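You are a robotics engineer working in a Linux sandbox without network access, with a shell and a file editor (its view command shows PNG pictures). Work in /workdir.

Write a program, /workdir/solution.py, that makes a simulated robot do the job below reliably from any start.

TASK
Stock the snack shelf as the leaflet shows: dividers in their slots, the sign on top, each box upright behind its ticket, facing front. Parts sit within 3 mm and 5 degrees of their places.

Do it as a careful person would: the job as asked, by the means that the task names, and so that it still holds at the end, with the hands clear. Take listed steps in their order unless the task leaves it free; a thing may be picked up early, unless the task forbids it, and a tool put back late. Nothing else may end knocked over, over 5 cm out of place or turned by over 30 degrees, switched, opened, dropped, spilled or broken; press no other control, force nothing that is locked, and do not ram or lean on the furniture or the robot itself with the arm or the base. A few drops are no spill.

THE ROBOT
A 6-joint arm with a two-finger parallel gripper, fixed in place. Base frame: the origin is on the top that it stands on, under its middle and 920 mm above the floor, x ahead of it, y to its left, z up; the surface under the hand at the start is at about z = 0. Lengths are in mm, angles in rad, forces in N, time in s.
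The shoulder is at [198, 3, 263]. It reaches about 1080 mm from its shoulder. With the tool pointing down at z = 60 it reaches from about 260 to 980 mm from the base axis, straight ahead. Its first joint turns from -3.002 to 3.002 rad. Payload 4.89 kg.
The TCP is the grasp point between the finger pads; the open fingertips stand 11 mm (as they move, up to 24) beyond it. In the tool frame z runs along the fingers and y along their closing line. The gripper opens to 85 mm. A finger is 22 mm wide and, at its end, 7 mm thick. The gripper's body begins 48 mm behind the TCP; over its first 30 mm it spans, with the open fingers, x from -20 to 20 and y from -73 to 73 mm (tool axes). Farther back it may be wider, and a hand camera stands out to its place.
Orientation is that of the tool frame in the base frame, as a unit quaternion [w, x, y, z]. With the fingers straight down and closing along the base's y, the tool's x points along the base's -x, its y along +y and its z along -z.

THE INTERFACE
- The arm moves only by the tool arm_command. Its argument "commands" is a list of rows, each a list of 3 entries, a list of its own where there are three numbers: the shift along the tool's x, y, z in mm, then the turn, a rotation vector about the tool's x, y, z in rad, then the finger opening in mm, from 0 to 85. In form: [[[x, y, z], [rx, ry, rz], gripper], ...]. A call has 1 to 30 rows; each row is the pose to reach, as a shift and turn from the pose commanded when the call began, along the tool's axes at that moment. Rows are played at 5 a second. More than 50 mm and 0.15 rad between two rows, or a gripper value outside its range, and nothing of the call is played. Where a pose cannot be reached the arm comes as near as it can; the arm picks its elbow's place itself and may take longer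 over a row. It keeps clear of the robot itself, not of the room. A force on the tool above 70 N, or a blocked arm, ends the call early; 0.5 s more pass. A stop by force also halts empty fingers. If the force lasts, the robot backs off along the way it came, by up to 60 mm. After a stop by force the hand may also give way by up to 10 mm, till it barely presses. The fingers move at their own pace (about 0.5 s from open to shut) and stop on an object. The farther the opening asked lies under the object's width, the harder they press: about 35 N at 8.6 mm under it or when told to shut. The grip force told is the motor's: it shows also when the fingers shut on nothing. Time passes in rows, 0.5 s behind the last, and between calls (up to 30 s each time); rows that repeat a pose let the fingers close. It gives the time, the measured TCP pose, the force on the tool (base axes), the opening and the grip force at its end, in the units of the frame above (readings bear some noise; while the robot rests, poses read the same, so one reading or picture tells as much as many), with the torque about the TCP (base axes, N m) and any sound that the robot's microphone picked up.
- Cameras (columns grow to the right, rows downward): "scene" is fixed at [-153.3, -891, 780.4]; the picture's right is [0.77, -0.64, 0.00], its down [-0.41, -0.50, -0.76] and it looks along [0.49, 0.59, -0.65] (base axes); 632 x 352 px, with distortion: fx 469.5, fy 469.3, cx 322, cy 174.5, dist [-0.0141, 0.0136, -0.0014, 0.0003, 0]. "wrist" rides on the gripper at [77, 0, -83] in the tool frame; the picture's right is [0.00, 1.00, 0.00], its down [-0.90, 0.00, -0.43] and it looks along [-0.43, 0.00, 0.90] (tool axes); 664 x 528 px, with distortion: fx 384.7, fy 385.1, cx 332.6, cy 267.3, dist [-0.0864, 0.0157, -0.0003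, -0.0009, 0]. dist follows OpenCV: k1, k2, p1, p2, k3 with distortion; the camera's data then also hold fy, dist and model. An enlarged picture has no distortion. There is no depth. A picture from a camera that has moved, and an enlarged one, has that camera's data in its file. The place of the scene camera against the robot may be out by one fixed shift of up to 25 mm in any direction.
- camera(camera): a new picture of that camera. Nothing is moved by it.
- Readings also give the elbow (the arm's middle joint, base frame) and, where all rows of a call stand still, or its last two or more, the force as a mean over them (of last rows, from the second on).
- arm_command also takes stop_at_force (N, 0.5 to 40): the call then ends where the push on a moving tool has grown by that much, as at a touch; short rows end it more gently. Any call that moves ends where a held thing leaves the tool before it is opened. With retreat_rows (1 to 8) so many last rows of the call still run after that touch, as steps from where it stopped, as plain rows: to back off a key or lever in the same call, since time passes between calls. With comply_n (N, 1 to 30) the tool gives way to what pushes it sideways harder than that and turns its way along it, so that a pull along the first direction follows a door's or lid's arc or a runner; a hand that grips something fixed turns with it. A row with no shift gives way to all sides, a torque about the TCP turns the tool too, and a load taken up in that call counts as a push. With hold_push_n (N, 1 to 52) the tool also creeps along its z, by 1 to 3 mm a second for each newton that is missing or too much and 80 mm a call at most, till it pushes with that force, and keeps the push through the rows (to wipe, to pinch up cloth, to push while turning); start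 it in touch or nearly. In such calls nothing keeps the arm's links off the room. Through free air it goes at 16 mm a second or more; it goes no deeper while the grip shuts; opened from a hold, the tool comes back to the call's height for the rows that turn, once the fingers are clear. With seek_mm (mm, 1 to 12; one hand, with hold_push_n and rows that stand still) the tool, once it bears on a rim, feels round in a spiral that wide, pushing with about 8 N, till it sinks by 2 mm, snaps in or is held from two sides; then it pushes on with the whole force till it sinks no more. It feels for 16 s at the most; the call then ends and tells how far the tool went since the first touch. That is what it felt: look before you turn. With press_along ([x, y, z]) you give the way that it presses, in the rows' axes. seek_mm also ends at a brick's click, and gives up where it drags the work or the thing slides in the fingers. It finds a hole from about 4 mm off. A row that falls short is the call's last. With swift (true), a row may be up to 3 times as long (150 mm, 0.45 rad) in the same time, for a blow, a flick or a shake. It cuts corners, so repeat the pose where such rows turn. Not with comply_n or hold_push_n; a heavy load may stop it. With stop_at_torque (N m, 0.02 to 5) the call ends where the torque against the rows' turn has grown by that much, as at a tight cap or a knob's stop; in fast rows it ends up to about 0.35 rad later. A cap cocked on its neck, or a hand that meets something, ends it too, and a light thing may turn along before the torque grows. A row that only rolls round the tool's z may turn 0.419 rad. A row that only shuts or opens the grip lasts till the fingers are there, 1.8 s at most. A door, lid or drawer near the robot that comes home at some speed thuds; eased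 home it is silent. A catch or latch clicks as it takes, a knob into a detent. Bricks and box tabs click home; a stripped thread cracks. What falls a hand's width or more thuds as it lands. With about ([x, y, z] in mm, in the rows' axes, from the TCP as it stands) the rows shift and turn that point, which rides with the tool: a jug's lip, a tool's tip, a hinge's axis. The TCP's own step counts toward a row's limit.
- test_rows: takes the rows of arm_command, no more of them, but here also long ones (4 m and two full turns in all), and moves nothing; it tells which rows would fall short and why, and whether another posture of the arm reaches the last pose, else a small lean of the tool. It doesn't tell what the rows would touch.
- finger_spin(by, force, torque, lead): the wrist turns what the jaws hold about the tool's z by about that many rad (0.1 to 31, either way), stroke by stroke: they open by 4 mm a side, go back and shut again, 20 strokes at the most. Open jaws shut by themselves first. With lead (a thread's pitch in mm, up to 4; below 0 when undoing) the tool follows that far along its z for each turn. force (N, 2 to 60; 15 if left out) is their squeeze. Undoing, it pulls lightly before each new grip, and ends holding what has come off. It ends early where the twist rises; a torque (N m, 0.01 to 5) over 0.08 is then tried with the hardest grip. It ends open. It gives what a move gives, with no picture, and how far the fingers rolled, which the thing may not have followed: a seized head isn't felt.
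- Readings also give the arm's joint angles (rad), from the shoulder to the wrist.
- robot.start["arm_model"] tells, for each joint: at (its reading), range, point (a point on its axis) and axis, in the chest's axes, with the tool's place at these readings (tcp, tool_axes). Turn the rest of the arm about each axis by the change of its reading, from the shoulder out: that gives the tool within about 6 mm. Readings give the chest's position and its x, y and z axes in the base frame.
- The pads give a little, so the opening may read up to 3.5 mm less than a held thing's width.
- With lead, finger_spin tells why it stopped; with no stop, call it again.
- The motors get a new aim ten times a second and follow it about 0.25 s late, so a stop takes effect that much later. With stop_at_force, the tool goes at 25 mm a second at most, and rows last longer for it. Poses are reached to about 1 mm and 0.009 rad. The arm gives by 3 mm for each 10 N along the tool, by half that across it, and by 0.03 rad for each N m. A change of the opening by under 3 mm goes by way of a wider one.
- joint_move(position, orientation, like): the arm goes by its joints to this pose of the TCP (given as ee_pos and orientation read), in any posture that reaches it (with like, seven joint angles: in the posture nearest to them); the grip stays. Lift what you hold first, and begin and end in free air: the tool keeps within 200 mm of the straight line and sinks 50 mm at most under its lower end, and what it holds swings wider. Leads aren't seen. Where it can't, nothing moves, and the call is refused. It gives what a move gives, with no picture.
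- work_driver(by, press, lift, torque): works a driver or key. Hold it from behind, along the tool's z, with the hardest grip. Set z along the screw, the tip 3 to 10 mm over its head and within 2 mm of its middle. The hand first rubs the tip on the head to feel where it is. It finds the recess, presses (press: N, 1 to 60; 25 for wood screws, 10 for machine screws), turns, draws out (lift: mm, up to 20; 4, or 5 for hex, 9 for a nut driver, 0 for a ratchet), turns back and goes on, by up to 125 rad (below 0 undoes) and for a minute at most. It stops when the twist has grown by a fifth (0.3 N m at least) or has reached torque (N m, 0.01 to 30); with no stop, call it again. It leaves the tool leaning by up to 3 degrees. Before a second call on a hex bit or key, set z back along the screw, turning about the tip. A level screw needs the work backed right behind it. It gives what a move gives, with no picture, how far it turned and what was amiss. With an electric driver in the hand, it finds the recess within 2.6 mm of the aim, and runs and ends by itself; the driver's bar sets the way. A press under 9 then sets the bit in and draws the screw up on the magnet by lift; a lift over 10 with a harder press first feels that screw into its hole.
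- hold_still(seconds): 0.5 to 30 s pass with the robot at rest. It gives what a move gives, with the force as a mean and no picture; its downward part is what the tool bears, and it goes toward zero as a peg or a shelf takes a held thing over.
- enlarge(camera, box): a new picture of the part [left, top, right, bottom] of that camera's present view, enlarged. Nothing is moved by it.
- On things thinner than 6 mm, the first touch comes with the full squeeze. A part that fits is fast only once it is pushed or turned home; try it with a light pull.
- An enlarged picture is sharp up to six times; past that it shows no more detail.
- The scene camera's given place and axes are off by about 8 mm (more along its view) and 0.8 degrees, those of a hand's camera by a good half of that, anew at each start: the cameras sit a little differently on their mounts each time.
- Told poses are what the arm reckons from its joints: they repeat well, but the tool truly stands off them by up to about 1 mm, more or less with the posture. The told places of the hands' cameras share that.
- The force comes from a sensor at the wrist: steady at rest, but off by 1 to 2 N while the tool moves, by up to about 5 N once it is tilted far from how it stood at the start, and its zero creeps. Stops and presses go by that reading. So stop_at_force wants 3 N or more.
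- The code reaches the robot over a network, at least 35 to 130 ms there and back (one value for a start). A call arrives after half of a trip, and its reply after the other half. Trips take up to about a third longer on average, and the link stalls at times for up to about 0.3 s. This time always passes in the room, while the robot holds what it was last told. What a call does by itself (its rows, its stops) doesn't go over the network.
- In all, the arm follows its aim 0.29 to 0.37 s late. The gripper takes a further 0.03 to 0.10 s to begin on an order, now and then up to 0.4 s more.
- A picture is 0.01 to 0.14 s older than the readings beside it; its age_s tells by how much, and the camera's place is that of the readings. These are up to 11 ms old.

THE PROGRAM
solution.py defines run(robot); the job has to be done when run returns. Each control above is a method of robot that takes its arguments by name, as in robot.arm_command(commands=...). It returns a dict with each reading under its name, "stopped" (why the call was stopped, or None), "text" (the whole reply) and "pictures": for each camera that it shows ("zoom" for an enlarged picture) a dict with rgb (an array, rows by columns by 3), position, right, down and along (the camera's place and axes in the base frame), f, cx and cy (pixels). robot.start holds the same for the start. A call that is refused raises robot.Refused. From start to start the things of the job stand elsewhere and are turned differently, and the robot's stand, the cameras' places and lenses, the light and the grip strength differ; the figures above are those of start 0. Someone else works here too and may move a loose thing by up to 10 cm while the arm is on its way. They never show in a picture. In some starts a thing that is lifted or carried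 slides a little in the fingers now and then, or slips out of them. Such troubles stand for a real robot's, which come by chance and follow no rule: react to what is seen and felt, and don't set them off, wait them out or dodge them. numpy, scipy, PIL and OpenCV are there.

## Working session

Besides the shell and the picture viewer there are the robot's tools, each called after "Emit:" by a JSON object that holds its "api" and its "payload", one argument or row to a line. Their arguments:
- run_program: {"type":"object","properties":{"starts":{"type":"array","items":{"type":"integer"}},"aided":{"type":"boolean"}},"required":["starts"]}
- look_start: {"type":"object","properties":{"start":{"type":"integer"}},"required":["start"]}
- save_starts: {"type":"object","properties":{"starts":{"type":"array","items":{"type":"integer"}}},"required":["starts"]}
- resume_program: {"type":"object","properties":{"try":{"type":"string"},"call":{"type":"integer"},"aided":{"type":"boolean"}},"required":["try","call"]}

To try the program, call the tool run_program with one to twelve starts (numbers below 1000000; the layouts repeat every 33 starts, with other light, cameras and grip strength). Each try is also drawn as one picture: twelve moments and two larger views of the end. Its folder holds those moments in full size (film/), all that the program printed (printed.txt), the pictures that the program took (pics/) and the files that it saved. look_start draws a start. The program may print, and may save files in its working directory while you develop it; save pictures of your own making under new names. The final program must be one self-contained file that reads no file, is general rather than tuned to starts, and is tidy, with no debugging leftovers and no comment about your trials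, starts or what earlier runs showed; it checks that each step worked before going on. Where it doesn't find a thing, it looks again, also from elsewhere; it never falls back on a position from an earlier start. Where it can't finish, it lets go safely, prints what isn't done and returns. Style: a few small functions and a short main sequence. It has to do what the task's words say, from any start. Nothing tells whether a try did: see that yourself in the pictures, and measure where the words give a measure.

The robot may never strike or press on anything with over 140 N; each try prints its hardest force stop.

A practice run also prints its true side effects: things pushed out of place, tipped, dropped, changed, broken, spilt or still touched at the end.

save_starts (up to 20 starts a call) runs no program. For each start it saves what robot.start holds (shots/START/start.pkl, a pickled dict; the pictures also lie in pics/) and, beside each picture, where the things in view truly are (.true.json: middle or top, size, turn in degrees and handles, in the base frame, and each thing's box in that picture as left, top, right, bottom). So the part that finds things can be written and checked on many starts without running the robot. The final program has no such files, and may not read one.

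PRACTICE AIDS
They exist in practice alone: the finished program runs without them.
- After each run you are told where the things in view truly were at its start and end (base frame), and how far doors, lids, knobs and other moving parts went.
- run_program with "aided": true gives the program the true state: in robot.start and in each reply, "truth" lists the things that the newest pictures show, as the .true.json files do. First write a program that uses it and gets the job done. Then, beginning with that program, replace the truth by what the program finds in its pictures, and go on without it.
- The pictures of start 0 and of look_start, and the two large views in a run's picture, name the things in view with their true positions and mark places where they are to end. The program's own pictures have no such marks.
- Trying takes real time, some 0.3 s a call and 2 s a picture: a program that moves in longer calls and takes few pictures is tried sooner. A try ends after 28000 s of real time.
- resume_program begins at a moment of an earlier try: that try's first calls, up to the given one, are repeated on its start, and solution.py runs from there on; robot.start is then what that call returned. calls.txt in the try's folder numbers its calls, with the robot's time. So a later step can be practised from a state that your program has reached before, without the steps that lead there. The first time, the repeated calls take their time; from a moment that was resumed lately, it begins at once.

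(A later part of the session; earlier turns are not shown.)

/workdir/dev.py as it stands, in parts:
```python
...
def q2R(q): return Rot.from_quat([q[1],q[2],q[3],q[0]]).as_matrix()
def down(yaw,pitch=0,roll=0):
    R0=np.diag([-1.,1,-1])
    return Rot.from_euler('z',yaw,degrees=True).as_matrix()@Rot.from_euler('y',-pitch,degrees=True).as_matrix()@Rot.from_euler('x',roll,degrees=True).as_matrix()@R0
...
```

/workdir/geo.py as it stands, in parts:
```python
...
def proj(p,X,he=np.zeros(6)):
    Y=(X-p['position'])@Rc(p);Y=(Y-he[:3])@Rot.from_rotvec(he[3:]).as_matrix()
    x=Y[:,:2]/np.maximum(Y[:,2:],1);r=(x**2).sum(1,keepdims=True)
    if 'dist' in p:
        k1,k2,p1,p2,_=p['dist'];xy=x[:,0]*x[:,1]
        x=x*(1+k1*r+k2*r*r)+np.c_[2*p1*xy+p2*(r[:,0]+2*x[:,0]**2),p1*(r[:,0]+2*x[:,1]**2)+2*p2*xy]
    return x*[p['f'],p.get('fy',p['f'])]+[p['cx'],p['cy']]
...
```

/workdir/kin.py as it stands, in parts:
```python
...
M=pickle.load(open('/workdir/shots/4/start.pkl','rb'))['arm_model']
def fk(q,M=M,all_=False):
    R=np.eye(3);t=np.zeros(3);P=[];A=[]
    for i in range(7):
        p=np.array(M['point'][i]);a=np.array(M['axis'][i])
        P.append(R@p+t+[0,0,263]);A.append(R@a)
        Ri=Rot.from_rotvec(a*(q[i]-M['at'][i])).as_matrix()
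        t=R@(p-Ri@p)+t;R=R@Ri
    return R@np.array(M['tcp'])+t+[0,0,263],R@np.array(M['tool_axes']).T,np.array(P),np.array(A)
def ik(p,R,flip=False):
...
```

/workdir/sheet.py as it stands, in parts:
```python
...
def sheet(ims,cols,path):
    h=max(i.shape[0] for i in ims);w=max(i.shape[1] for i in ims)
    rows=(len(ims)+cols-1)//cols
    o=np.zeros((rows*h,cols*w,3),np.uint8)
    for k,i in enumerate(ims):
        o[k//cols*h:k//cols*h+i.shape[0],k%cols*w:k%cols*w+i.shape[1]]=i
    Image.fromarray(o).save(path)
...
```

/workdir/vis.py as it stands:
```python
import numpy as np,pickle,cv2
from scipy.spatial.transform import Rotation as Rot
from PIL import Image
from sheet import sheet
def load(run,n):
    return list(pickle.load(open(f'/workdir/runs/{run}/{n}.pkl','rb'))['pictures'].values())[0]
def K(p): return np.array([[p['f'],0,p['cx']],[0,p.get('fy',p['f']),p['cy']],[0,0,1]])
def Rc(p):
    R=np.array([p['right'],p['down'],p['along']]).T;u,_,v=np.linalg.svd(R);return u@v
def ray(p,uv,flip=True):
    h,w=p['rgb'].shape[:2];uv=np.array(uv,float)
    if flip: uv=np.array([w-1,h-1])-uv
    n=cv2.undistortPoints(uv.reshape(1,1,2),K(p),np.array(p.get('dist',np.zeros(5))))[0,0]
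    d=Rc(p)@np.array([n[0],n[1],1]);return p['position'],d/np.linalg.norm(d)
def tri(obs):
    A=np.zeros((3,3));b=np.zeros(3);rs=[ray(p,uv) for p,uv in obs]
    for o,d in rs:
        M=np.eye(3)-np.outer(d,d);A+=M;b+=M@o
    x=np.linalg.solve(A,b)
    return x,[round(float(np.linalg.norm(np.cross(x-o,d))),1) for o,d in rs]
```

View /workdir/tmp/a.png

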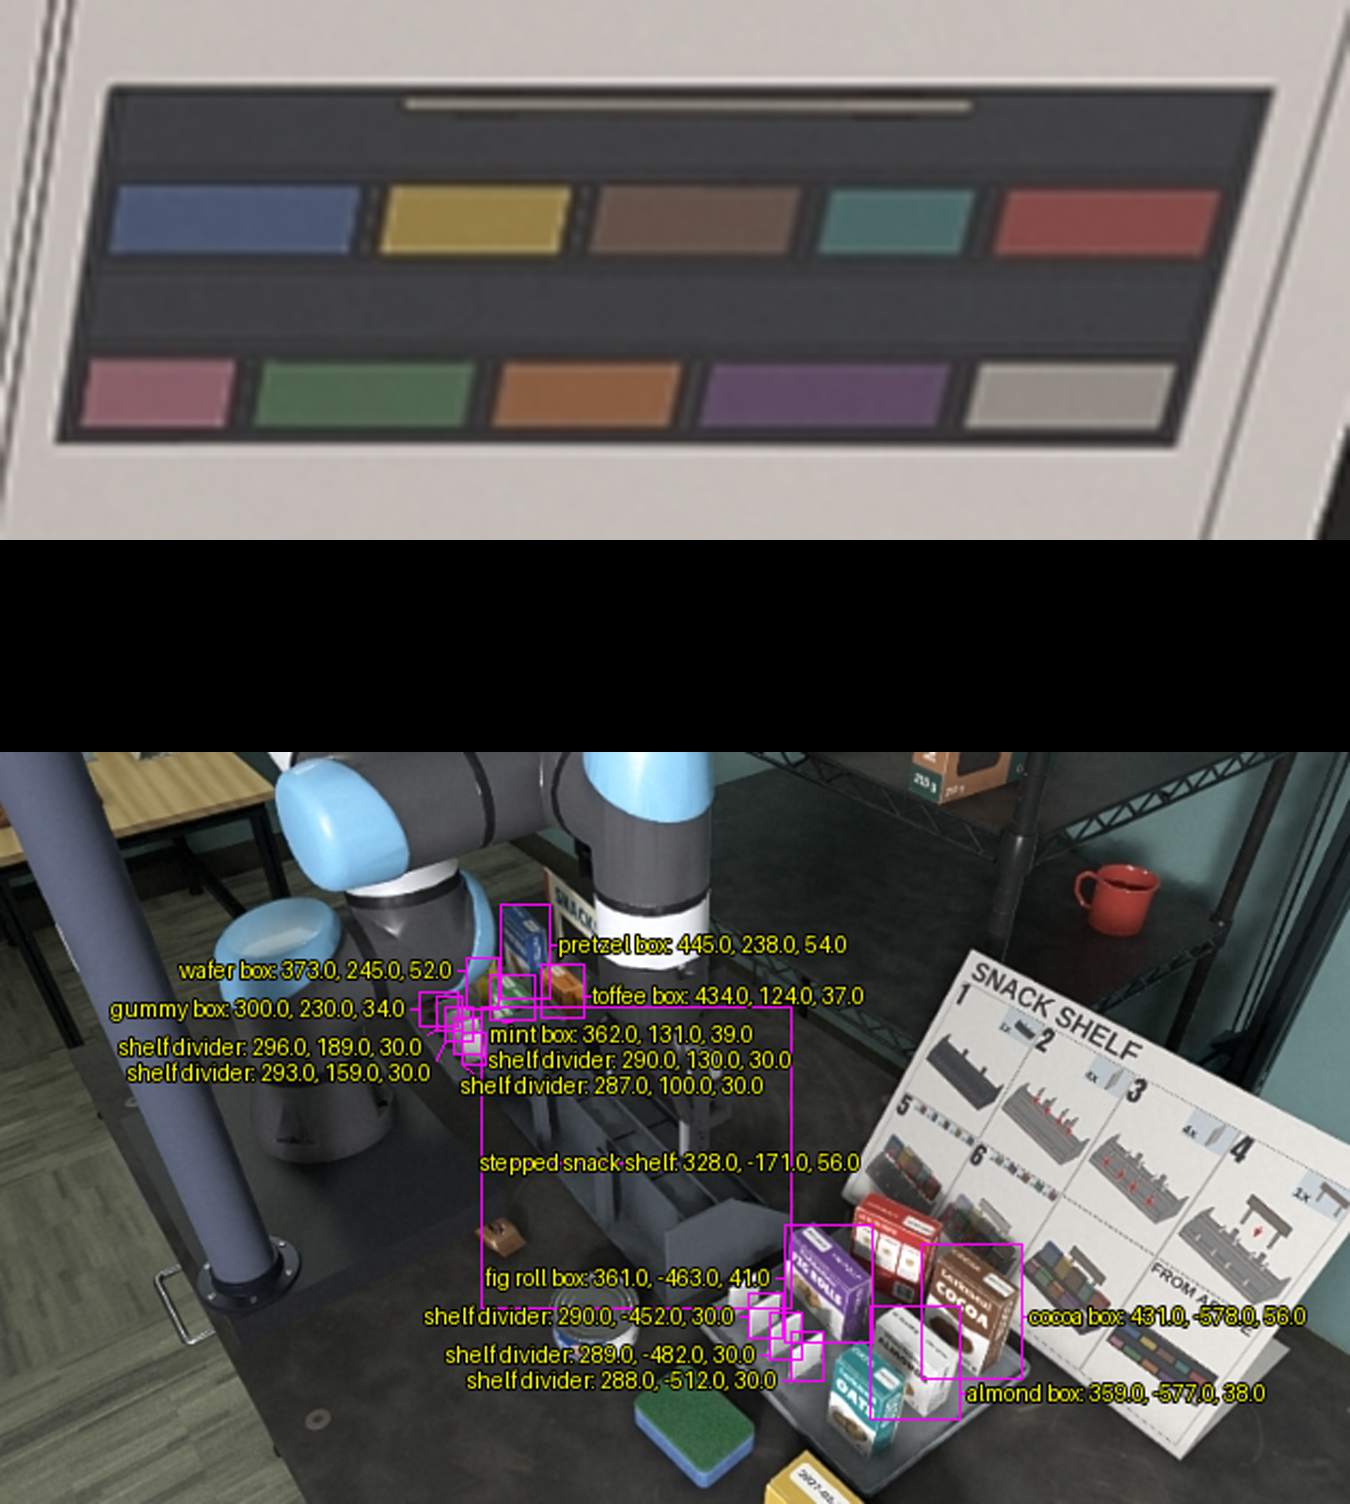

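```bash
cd /workdir && cat > data.py <<'E'
import pickle,glob,numpy as np
STARTS=[0,1,2,5,9,11,14,25,26,27,28,30]
def pk(run,n): return pickle.load(open(f'/workdir/runs/{run}/{n}.pkl','rb'))
def survey(s): return [pk(f'009_start{s}',f'r{a:03d}') for a in range(20,221,20)]
def calib(s): return [pk(f'009_start{s}',f'c{a}') for a in range(4)]
def truth(s):
    T={}
    for d in survey(s)+calib(s):
        for t in d['truth']:
            if 'centre' in t: T[(t['name'],)+tuple(np.round(np.array(t['centre'][:2])))]=t
    return list(T.values())
E
python3 - <<'E'
from data import *
from geo import *
names=['pretzel','wafer','cocoa','oat','cheese','gummy','mint','toffee','fig','almond']
rows={n:[] for n in names};cols={n:[] for n in names}
for s in STARTS:
    T=truth(s);V=[d['pictures']['wrist'] for d in survey(s)]
    print(s,[(t['name'],t['centre'][:2],t['yaw']) for t in T if 'sign' in t['name']],len(T),sum('divider' in t['name'] for t in T))
    for n in names:
        t=[t for t in T if t['name'].startswith(n)]
        if not t: rows[n].append(np.zeros((80,200,3),np.uint8));continue
        t=t[0];c=np.array(t['centre']);c[2]=t['foot_top_z'][1]
        x,y=np.meshgrid(np.arange(-50,50,.5),np.arange(20,-20,-.5))
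        P=Rot.from_euler('z',t['yaw'],degrees=True).apply(np.c_[x.ravel(),y.ravel(),0*x.ravel()])+c
        o=sorted(V,key=lambda p:np.linalg.norm(proj(p,c[None])[0]-[332,200]))
        for k,p in enumerate(o[:2]):
            u=proj(p,P).astype('f').reshape(80,200,2);im=cv2.remap(p['rgb'],u,None,cv2.INTER_CUBIC)
            if k==0: rows[n].append(im)
            w=int(t['size'][0]);q=im[15:65,100-w+5:100+w-5].reshape(-1,3)
            if u.min()>0 and u[...,1].max()<330: cols[n].append(np.median(q,0))
sheet([rows[n][i] for i in range(12) for n in names],10,'tmp/a.png')
for n in names:
    c=np.array(cols[n]);h=cv2.cvtColor((c[None]/255).astype('f'),cv2.COLOR_RGB2HSV)[0];h[:,0]=(h[:,0]+10)%360-10
    print(n,np.median(c,0),'hsv min',h.min(0).round(2),'med',np.median(h,0).round(2),'max',h.max(0).round(2))
E
```

```text
0 [] 16 7
1 [] 16 7
2 [('header sign', [495.0, 423.0], -89.0)] 32 8
5 [] 17 7
9 [] 16 7
11 [] 16 7
14 [] 16 7
25 [] 16 7
26 [] 16 7
27 [] 16 7
28 [] 16 7
30 [] 16 7
pretzel [ 81. 116. 172.] hsv min [213.22   0.39   0.49] med [216.61   0.56   0.67] max [223.64   0.61   0.84]
wafer [197. 170.  55.] hsv min [46.45  0.55  0.56] med [48.75  0.69  0.77] max [59.57  0.74  1.  ]
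cocoa [128.  91.  67.] hsv min [19.41  0.39  0.41] med [22.67  0.46  0.5 ] max [23.61  0.5   0.54]
oat [ 76.5 148.5 151.5] hsv min [180.     0.4    0.57] med [181.91   0.49   0.59] max [183.48   0.52   0.69]
cheese [190.  93.  87.] hsv min [3.5  0.54 0.75] med [3.5  0.54 0.75] max [3.5  0.54 0.75]
gummy [189.  123.  135.5] hsv min [-9.73  0.15  0.6 ] med [3.4496e+02 3.3000e-01 7.4000e-01] max [348.92   0.38   1.  ]
mint [ 90. 139.  88.] hsv min [107.56   0.25   0.36] med [117.55   0.39   0.55] max [130.65   0.45   0.75]
toffee [233.  147.5  66.5] hsv min [27.52  0.63  0.6 ] med [29.06  0.7   0.91] max [34.09  0.75  1.  ]
fig [138.  97. 165.] hsv min [267.41   0.34   0.5 ] med [274.74   0.41   0.65] max [283.85   0.45   0.84]
almond [245. 246. 234.] hsv min [0.  0.  0.8] med [4.5e+01 4.0e-02 9.7e-01] max [1.8e+02 9.0e-02 1.0e+00]
```

View /workdir/tmp/a.png

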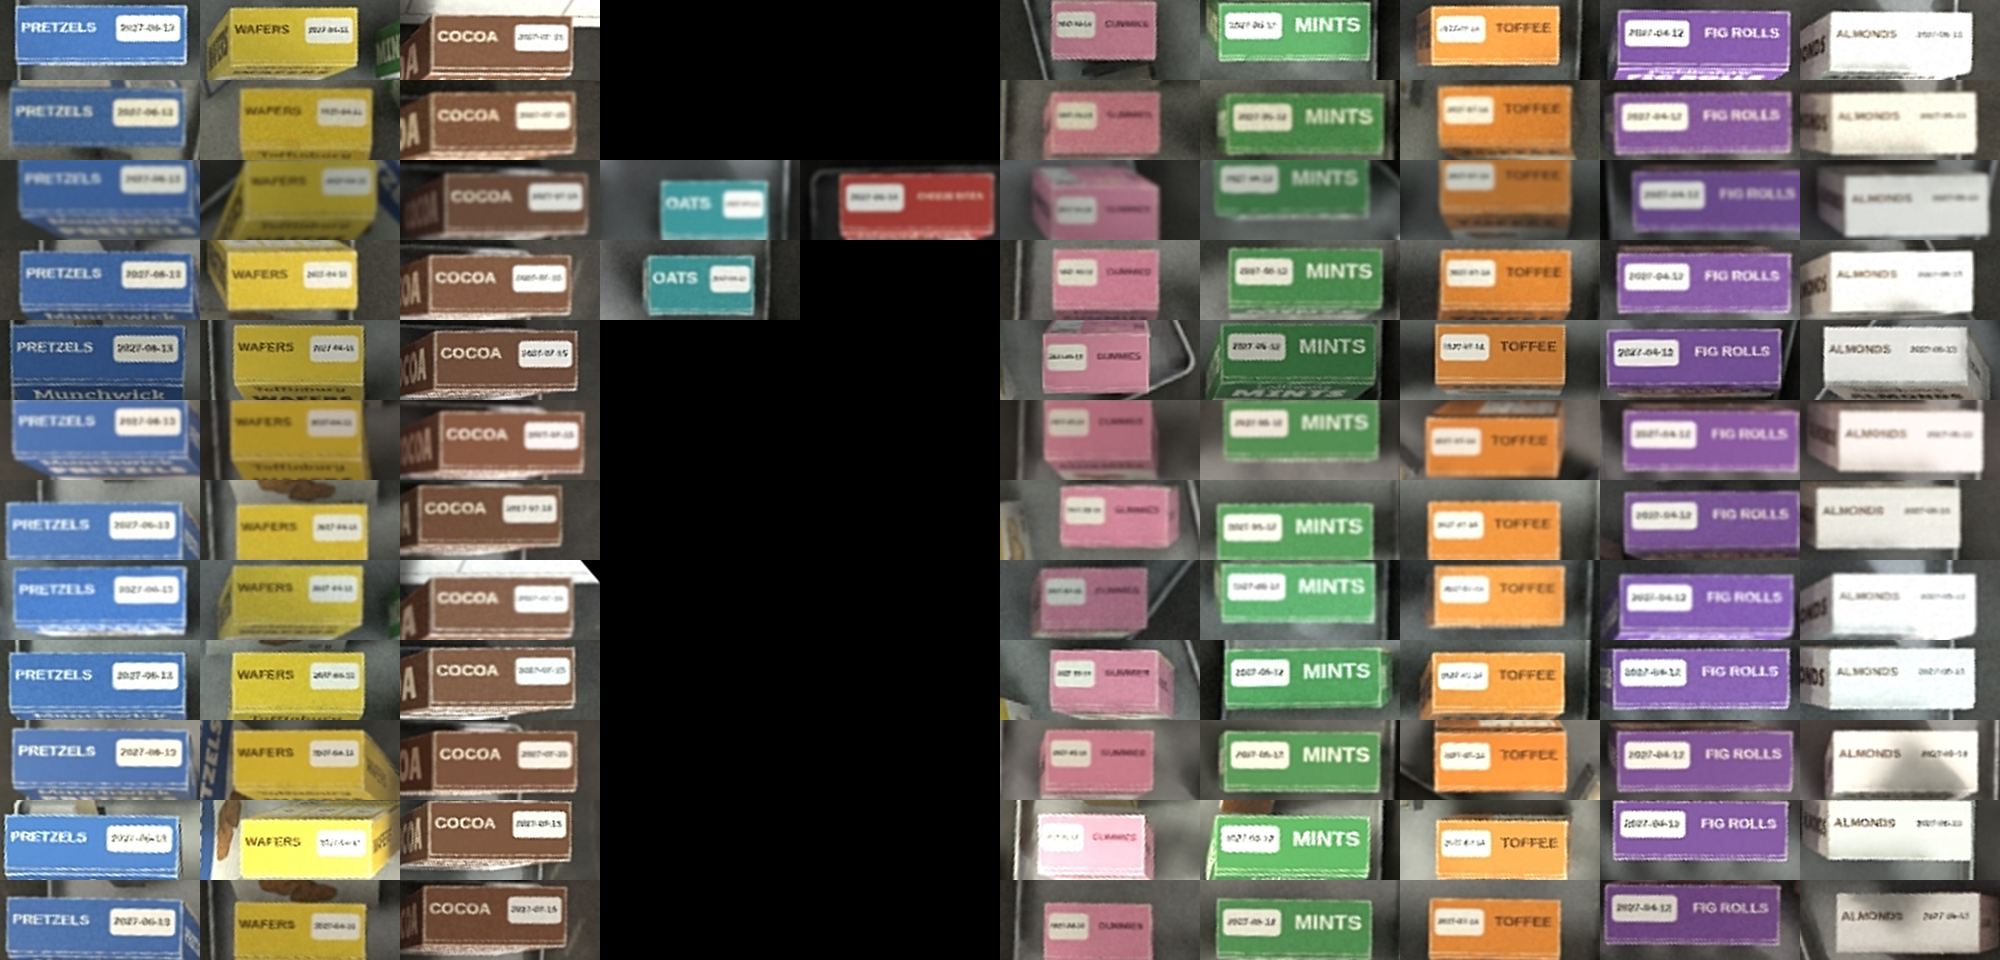

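```bash
cd /workdir && python3 - <<'E'
from data import *
for s in (2,5):
  T=truth(s)
  for t in sorted(T,key=lambda t:t['name']): print(s,t['name'],t['centre'],t['yaw'],end=' | ')
  print()
for d in survey(2)[:3]: print(len(d['truth']),d['state']['clock'],[t['name'][:6] for t in d['truth']])
E
```

```text
2 almond box [381.0, -392.0, 38.0] -74.0 | 2 camera power brick [195.0, 585.0, 15.0] -90.0 | 2 can of soup [78.0, -590.0, 55.0] -70.0 | 2 can of tuna [167.0, -145.0, 19.0] -90.0 | 2 cheese bite box [429.0, -274.0, 54.0] -88.0 | 2 cocoa box [435.0, -387.0, 56.0] -85.0 | 2 cookie box [806.0, 190.0, 407.0] -26.0 | 2 fig roll box [357.0, -277.0, 41.0] -90.0 | 2 gummy box [292.0, 507.0, 34.0] 78.0 | 2 header sign [495.0, 423.0, 77.0] -89.0 | 2 kettle corn box [834.0, 5.0, 425.0] -4.0 | 2 mint box [368.0, 347.0, 39.0] -134.0 | 2 oat box [292.0, -406.0, 50.0] -85.0 | 2 pretzel box [436.0, 479.0, 54.0] -90.0 | 2 raisin box [-53.0, -588.0, 68.0] 0.0 | 2 rice cake box [-35.0, -716.0, 85.0] -96.0 | 2 shelf divider [288.0, -332.0, 30.0] -87.0 | 2 shelf divider [286.0, -302.0, 30.0] -87.0 | 2 shelf divider [285.0, -272.0, 30.0] -87.0 | 2 shelf divider [283.0, -242.0, 30.0] -87.0 | 2 shelf divider [294.0, 324.0, 30.0] -89.0 | 2 shelf divider [293.0, 414.0, 30.0] -89.0 | 2 shelf divider [293.0, 384.0, 30.0] -89.0 | 2 shelf divider [294.0, 354.0, 30.0] -89.0 | 2 shortbread box [183.0, -475.0, 38.0] -87.0 | 2 snack bar [150.0, 50.0, 11.0] -85.0 | 2 snack shelf leaflet [583.0, -379.0, 133.0] -90.0 | Traceback (most recent call last):
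  File "<stdin>", line 4, in <module>
KeyError: 'yaw'
```

```bash
cd /workdir && python3 - <<'E'
from data import *
from kin import *
from dev import q2R
def joints(p,R,flip):
    w=np.array(p,float)-242.1*R[:,2]-[60,0,263]
    j1=np.arctan2(w[1],w[0])-np.arcsin(134/np.hypot(w[0],w[1]))
    f=np.array([np.cos(j1),np.sin(j1),0]);n=np.array([-f[1],f[0],0])
    a=np.cross(R[:,2],n);a/=np.linalg.norm(a)
    if flip:a=-a
    return np.r_[ik(p,R,flip),np.arccos(R[:,2]@n)*(-1 if flip else 1),np.arctan2(a@R[:,1],a@R[:,0]),np.arctan2(-a@R[:,1],-a@R[:,0])]
for s in (0,2,25):
  for d in survey(s)[2:4]+calib(s):
    o=d['state'];print(np.round(joints(o['ee_pos'],q2R(o['orientation']),False),3),o['joint angles'])
q=[-0.3,0.1,0,2.1,-0.9,-1.4,1.0];p,R,_,_=fk(q);print(q,joints(p,R,True))
print(M['range'])
for r in (270,300,350,400,450,500,550,600,650,700,750):
    print(r,[max([z for z in range(40,400,5) if (s:=ik([r,0,z],down(0,t),True)) is not None and s[3]>-1.13 and s[2]<2.79] or [0]) for t in (0,6,12,20)])
E
```

```text
[-1.056 -0.129  2.047  2.005  1.999 -1.371  1.771] [-1.056, -0.129, 0.0, 2.047, 2.005, 1.998, -1.772]
[-0.673 -0.159  2.068  1.98   2.003 -1.407  1.735] [-0.674, -0.159, 0.0, 2.068, 1.981, 2.002, -1.735]
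[-1.006 -0.229  2.351  2.123  1.566 -0.631  2.51 ] [-1.005, -0.229, 0.0, 2.351, 2.122, 1.567, -2.51]
[-0.5   -0.045  2.147  1.786  1.717 -2.734  0.407] [-0.501, -0.045, 0.0, 2.149, 1.787, 1.716, -0.408]
[-0.871  0.118  1.998  1.869  1.815 -2.37   0.771] [-0.871, 0.117, 0.0, 1.998, 1.869, 1.815, -0.771]
[-0.838 -0.338  2.421  2.085  1.571  2.339 -0.802] [-0.838, -0.339, 0.0, 2.423, 2.086, 1.571, 0.803]
[-1.051 -0.124  2.041  1.995  2.004 -1.378  1.764] [-1.051, -0.124, 0.0, 2.042, 1.995, 2.004, -1.765]
[-0.671 -0.156  2.067  1.976  2.006 -1.405  1.737] [-0.67, -0.155, 0.0, 2.068, 1.977, 2.007, -1.737]
[-0.418 -0.345  2.424  2.079  1.566 -1.172  1.969] [-0.419, -0.346, 0.0, 2.424, 2.079, 1.564, -1.97]
[ 0.015  0.047  2.047  1.748  1.563  3.11  -0.032] [0.016, 0.047, 0.0, 2.047, 1.749, 1.562, 0.031]
[-4.360e-01 -2.000e-03  2.106e+00  1.785e+00  1.706e+00 -2.746e+00
  3.950e-01] [-0.436, -0.002, 0.0, 2.107, 1.785, 1.705, -0.396]
[-0.158 -0.305  2.4    2.096  1.576  1.713 -1.429] [-0.157, -0.305, 0.0, 2.4, 2.094, 1.576, 1.429]
[-1.056 -0.13   2.05   2.007  1.999 -1.368  1.774] [-1.056, -0.129, 0.0, 2.049, 2.007, 1.998, -1.773]
[-0.671 -0.16   2.069  1.978  2.006 -1.411  1.731] [-0.672, -0.159, 0.0, 2.068, 1.976, 2.005, -1.73]
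[-1.002 -0.244  2.36   2.112  1.565 -0.549  2.592] [-1.0, -0.243, 0.0, 2.358, 2.112, 1.567, -2.592]
[-0.478 -0.087  2.188  1.79   1.738 -2.675  0.466] [-0.48, -0.087, 0.0, 2.189, 1.791, 1.737, -0.468]
[-0.841  0.104  2.017  1.885  1.834 -2.316  0.826] [-0.841, 0.103, 0.0, 2.018, 1.885, 1.833, -0.827]
[-0.846 -0.378  2.443  2.065  1.569  2.434 -0.708] [-0.846, -0.379, 0.0, 2.443, 2.065, 1.569, 0.709]
[-0.3, 0.1, 0, 2.1, -0.9, -1.4, 1.0] [-0.30036299  0.10002169  2.09961893 -0.90026988 -1.39997002  2.1418285
 -0.99976416]
[[-2.96706, 2.96706], [-1.65806, 1.95477], [0.0, 0.0], [0.03491, 2.86234], [-1.15192, 4.76475], [-2.96706, 2.96706], [-3.05433, 3.05433]]
270 [395, 395, 395, 0]
300 [395, 395, 395, 395]
350 [395, 395, 395, 345]
400 [395, 395, 330, 365]
450 [395, 395, 330, 380]
500 [395, 395, 325, 380]
550 [395, 395, 395, 375]
600 [395, 395, 395, 360]
650 [395, 395, 395, 340]
700 [395, 395, 395, 395]
750 [270, 330, 385, 395]
```

```bash
cd /workdir && python3 - <<'E'
from kin import *
for r in (260,280,300,350,400,450,500,550,600,650,700,750):
    ok=lambda z,t:(s:=ik([r,0,z],down(0,t),True)) is not None and -1.13<s[3]<4.74 and s[2]<2.79
    print(r,[(lambda L:(min(L),max(L)) if L else None)([z for z in range(40,400,5) if ok(z,t)]) for t in (-6,0,6,12,20)])
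print(down(0,6)[:,2])
for r in (240,260,280,300,320,350):
    ok=lambda z,t:(s:=ik([r,0,z],down(0,t),False)) is not None and -1.13<s[3]<4.74 and s[2]<2.79
    print(r,[(lambda L:(min(L),max(L)) if L else None)([z for z in range(40,400,5) if ok(z,t)]) for t in (-20,-6,0,6)])
E
```

```text
260 [(40, 255), (40, 265), (40, 265), (40, 255), None]
280 [(40, 255), (40, 270), (40, 280), (40, 280), (100, 395)]
300 [(40, 255), (40, 275), (40, 285), (40, 295), (40, 290)]
350 [(40, 250), (40, 275), (40, 300), (40, 320), (40, 345)]
400 [(40, 240), (40, 270), (40, 300), (40, 330), (40, 365)]
450 [(40, 395), (40, 260), (40, 295), (40, 330), (40, 380)]
500 [(40, 395), (40, 245), (40, 285), (40, 325), (40, 380)]
550 [(40, 395), (40, 215), (40, 265), (40, 315), (40, 375)]
600 [(40, 395), (40, 395), (40, 240), (40, 290), (40, 360)]
650 [(40, 395), (40, 395), (40, 395), (40, 260), (40, 340)]
700 [(205, 350), (40, 395), (40, 395), (40, 395), (40, 305)]
750 [(80, 185), (195, 270), (40, 330), (40, 385), (40, 265)]
[ 0.10452846  0.         -0.9945219 ]
240 [(75, 395), (150, 395), (170, 395), (175, 395)]
260 [(40, 395), (140, 395), (160, 395), (175, 395)]
280 [(40, 395), (115, 395), (150, 395), (175, 395)]
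300 [(40, 395), (85, 395), (130, 395), (165, 395)]
320 [(40, 395), (40, 395), (105, 395), (145, 395)]
350 [(40, 395), (40, 395), (40, 395), (105, 395)]
```

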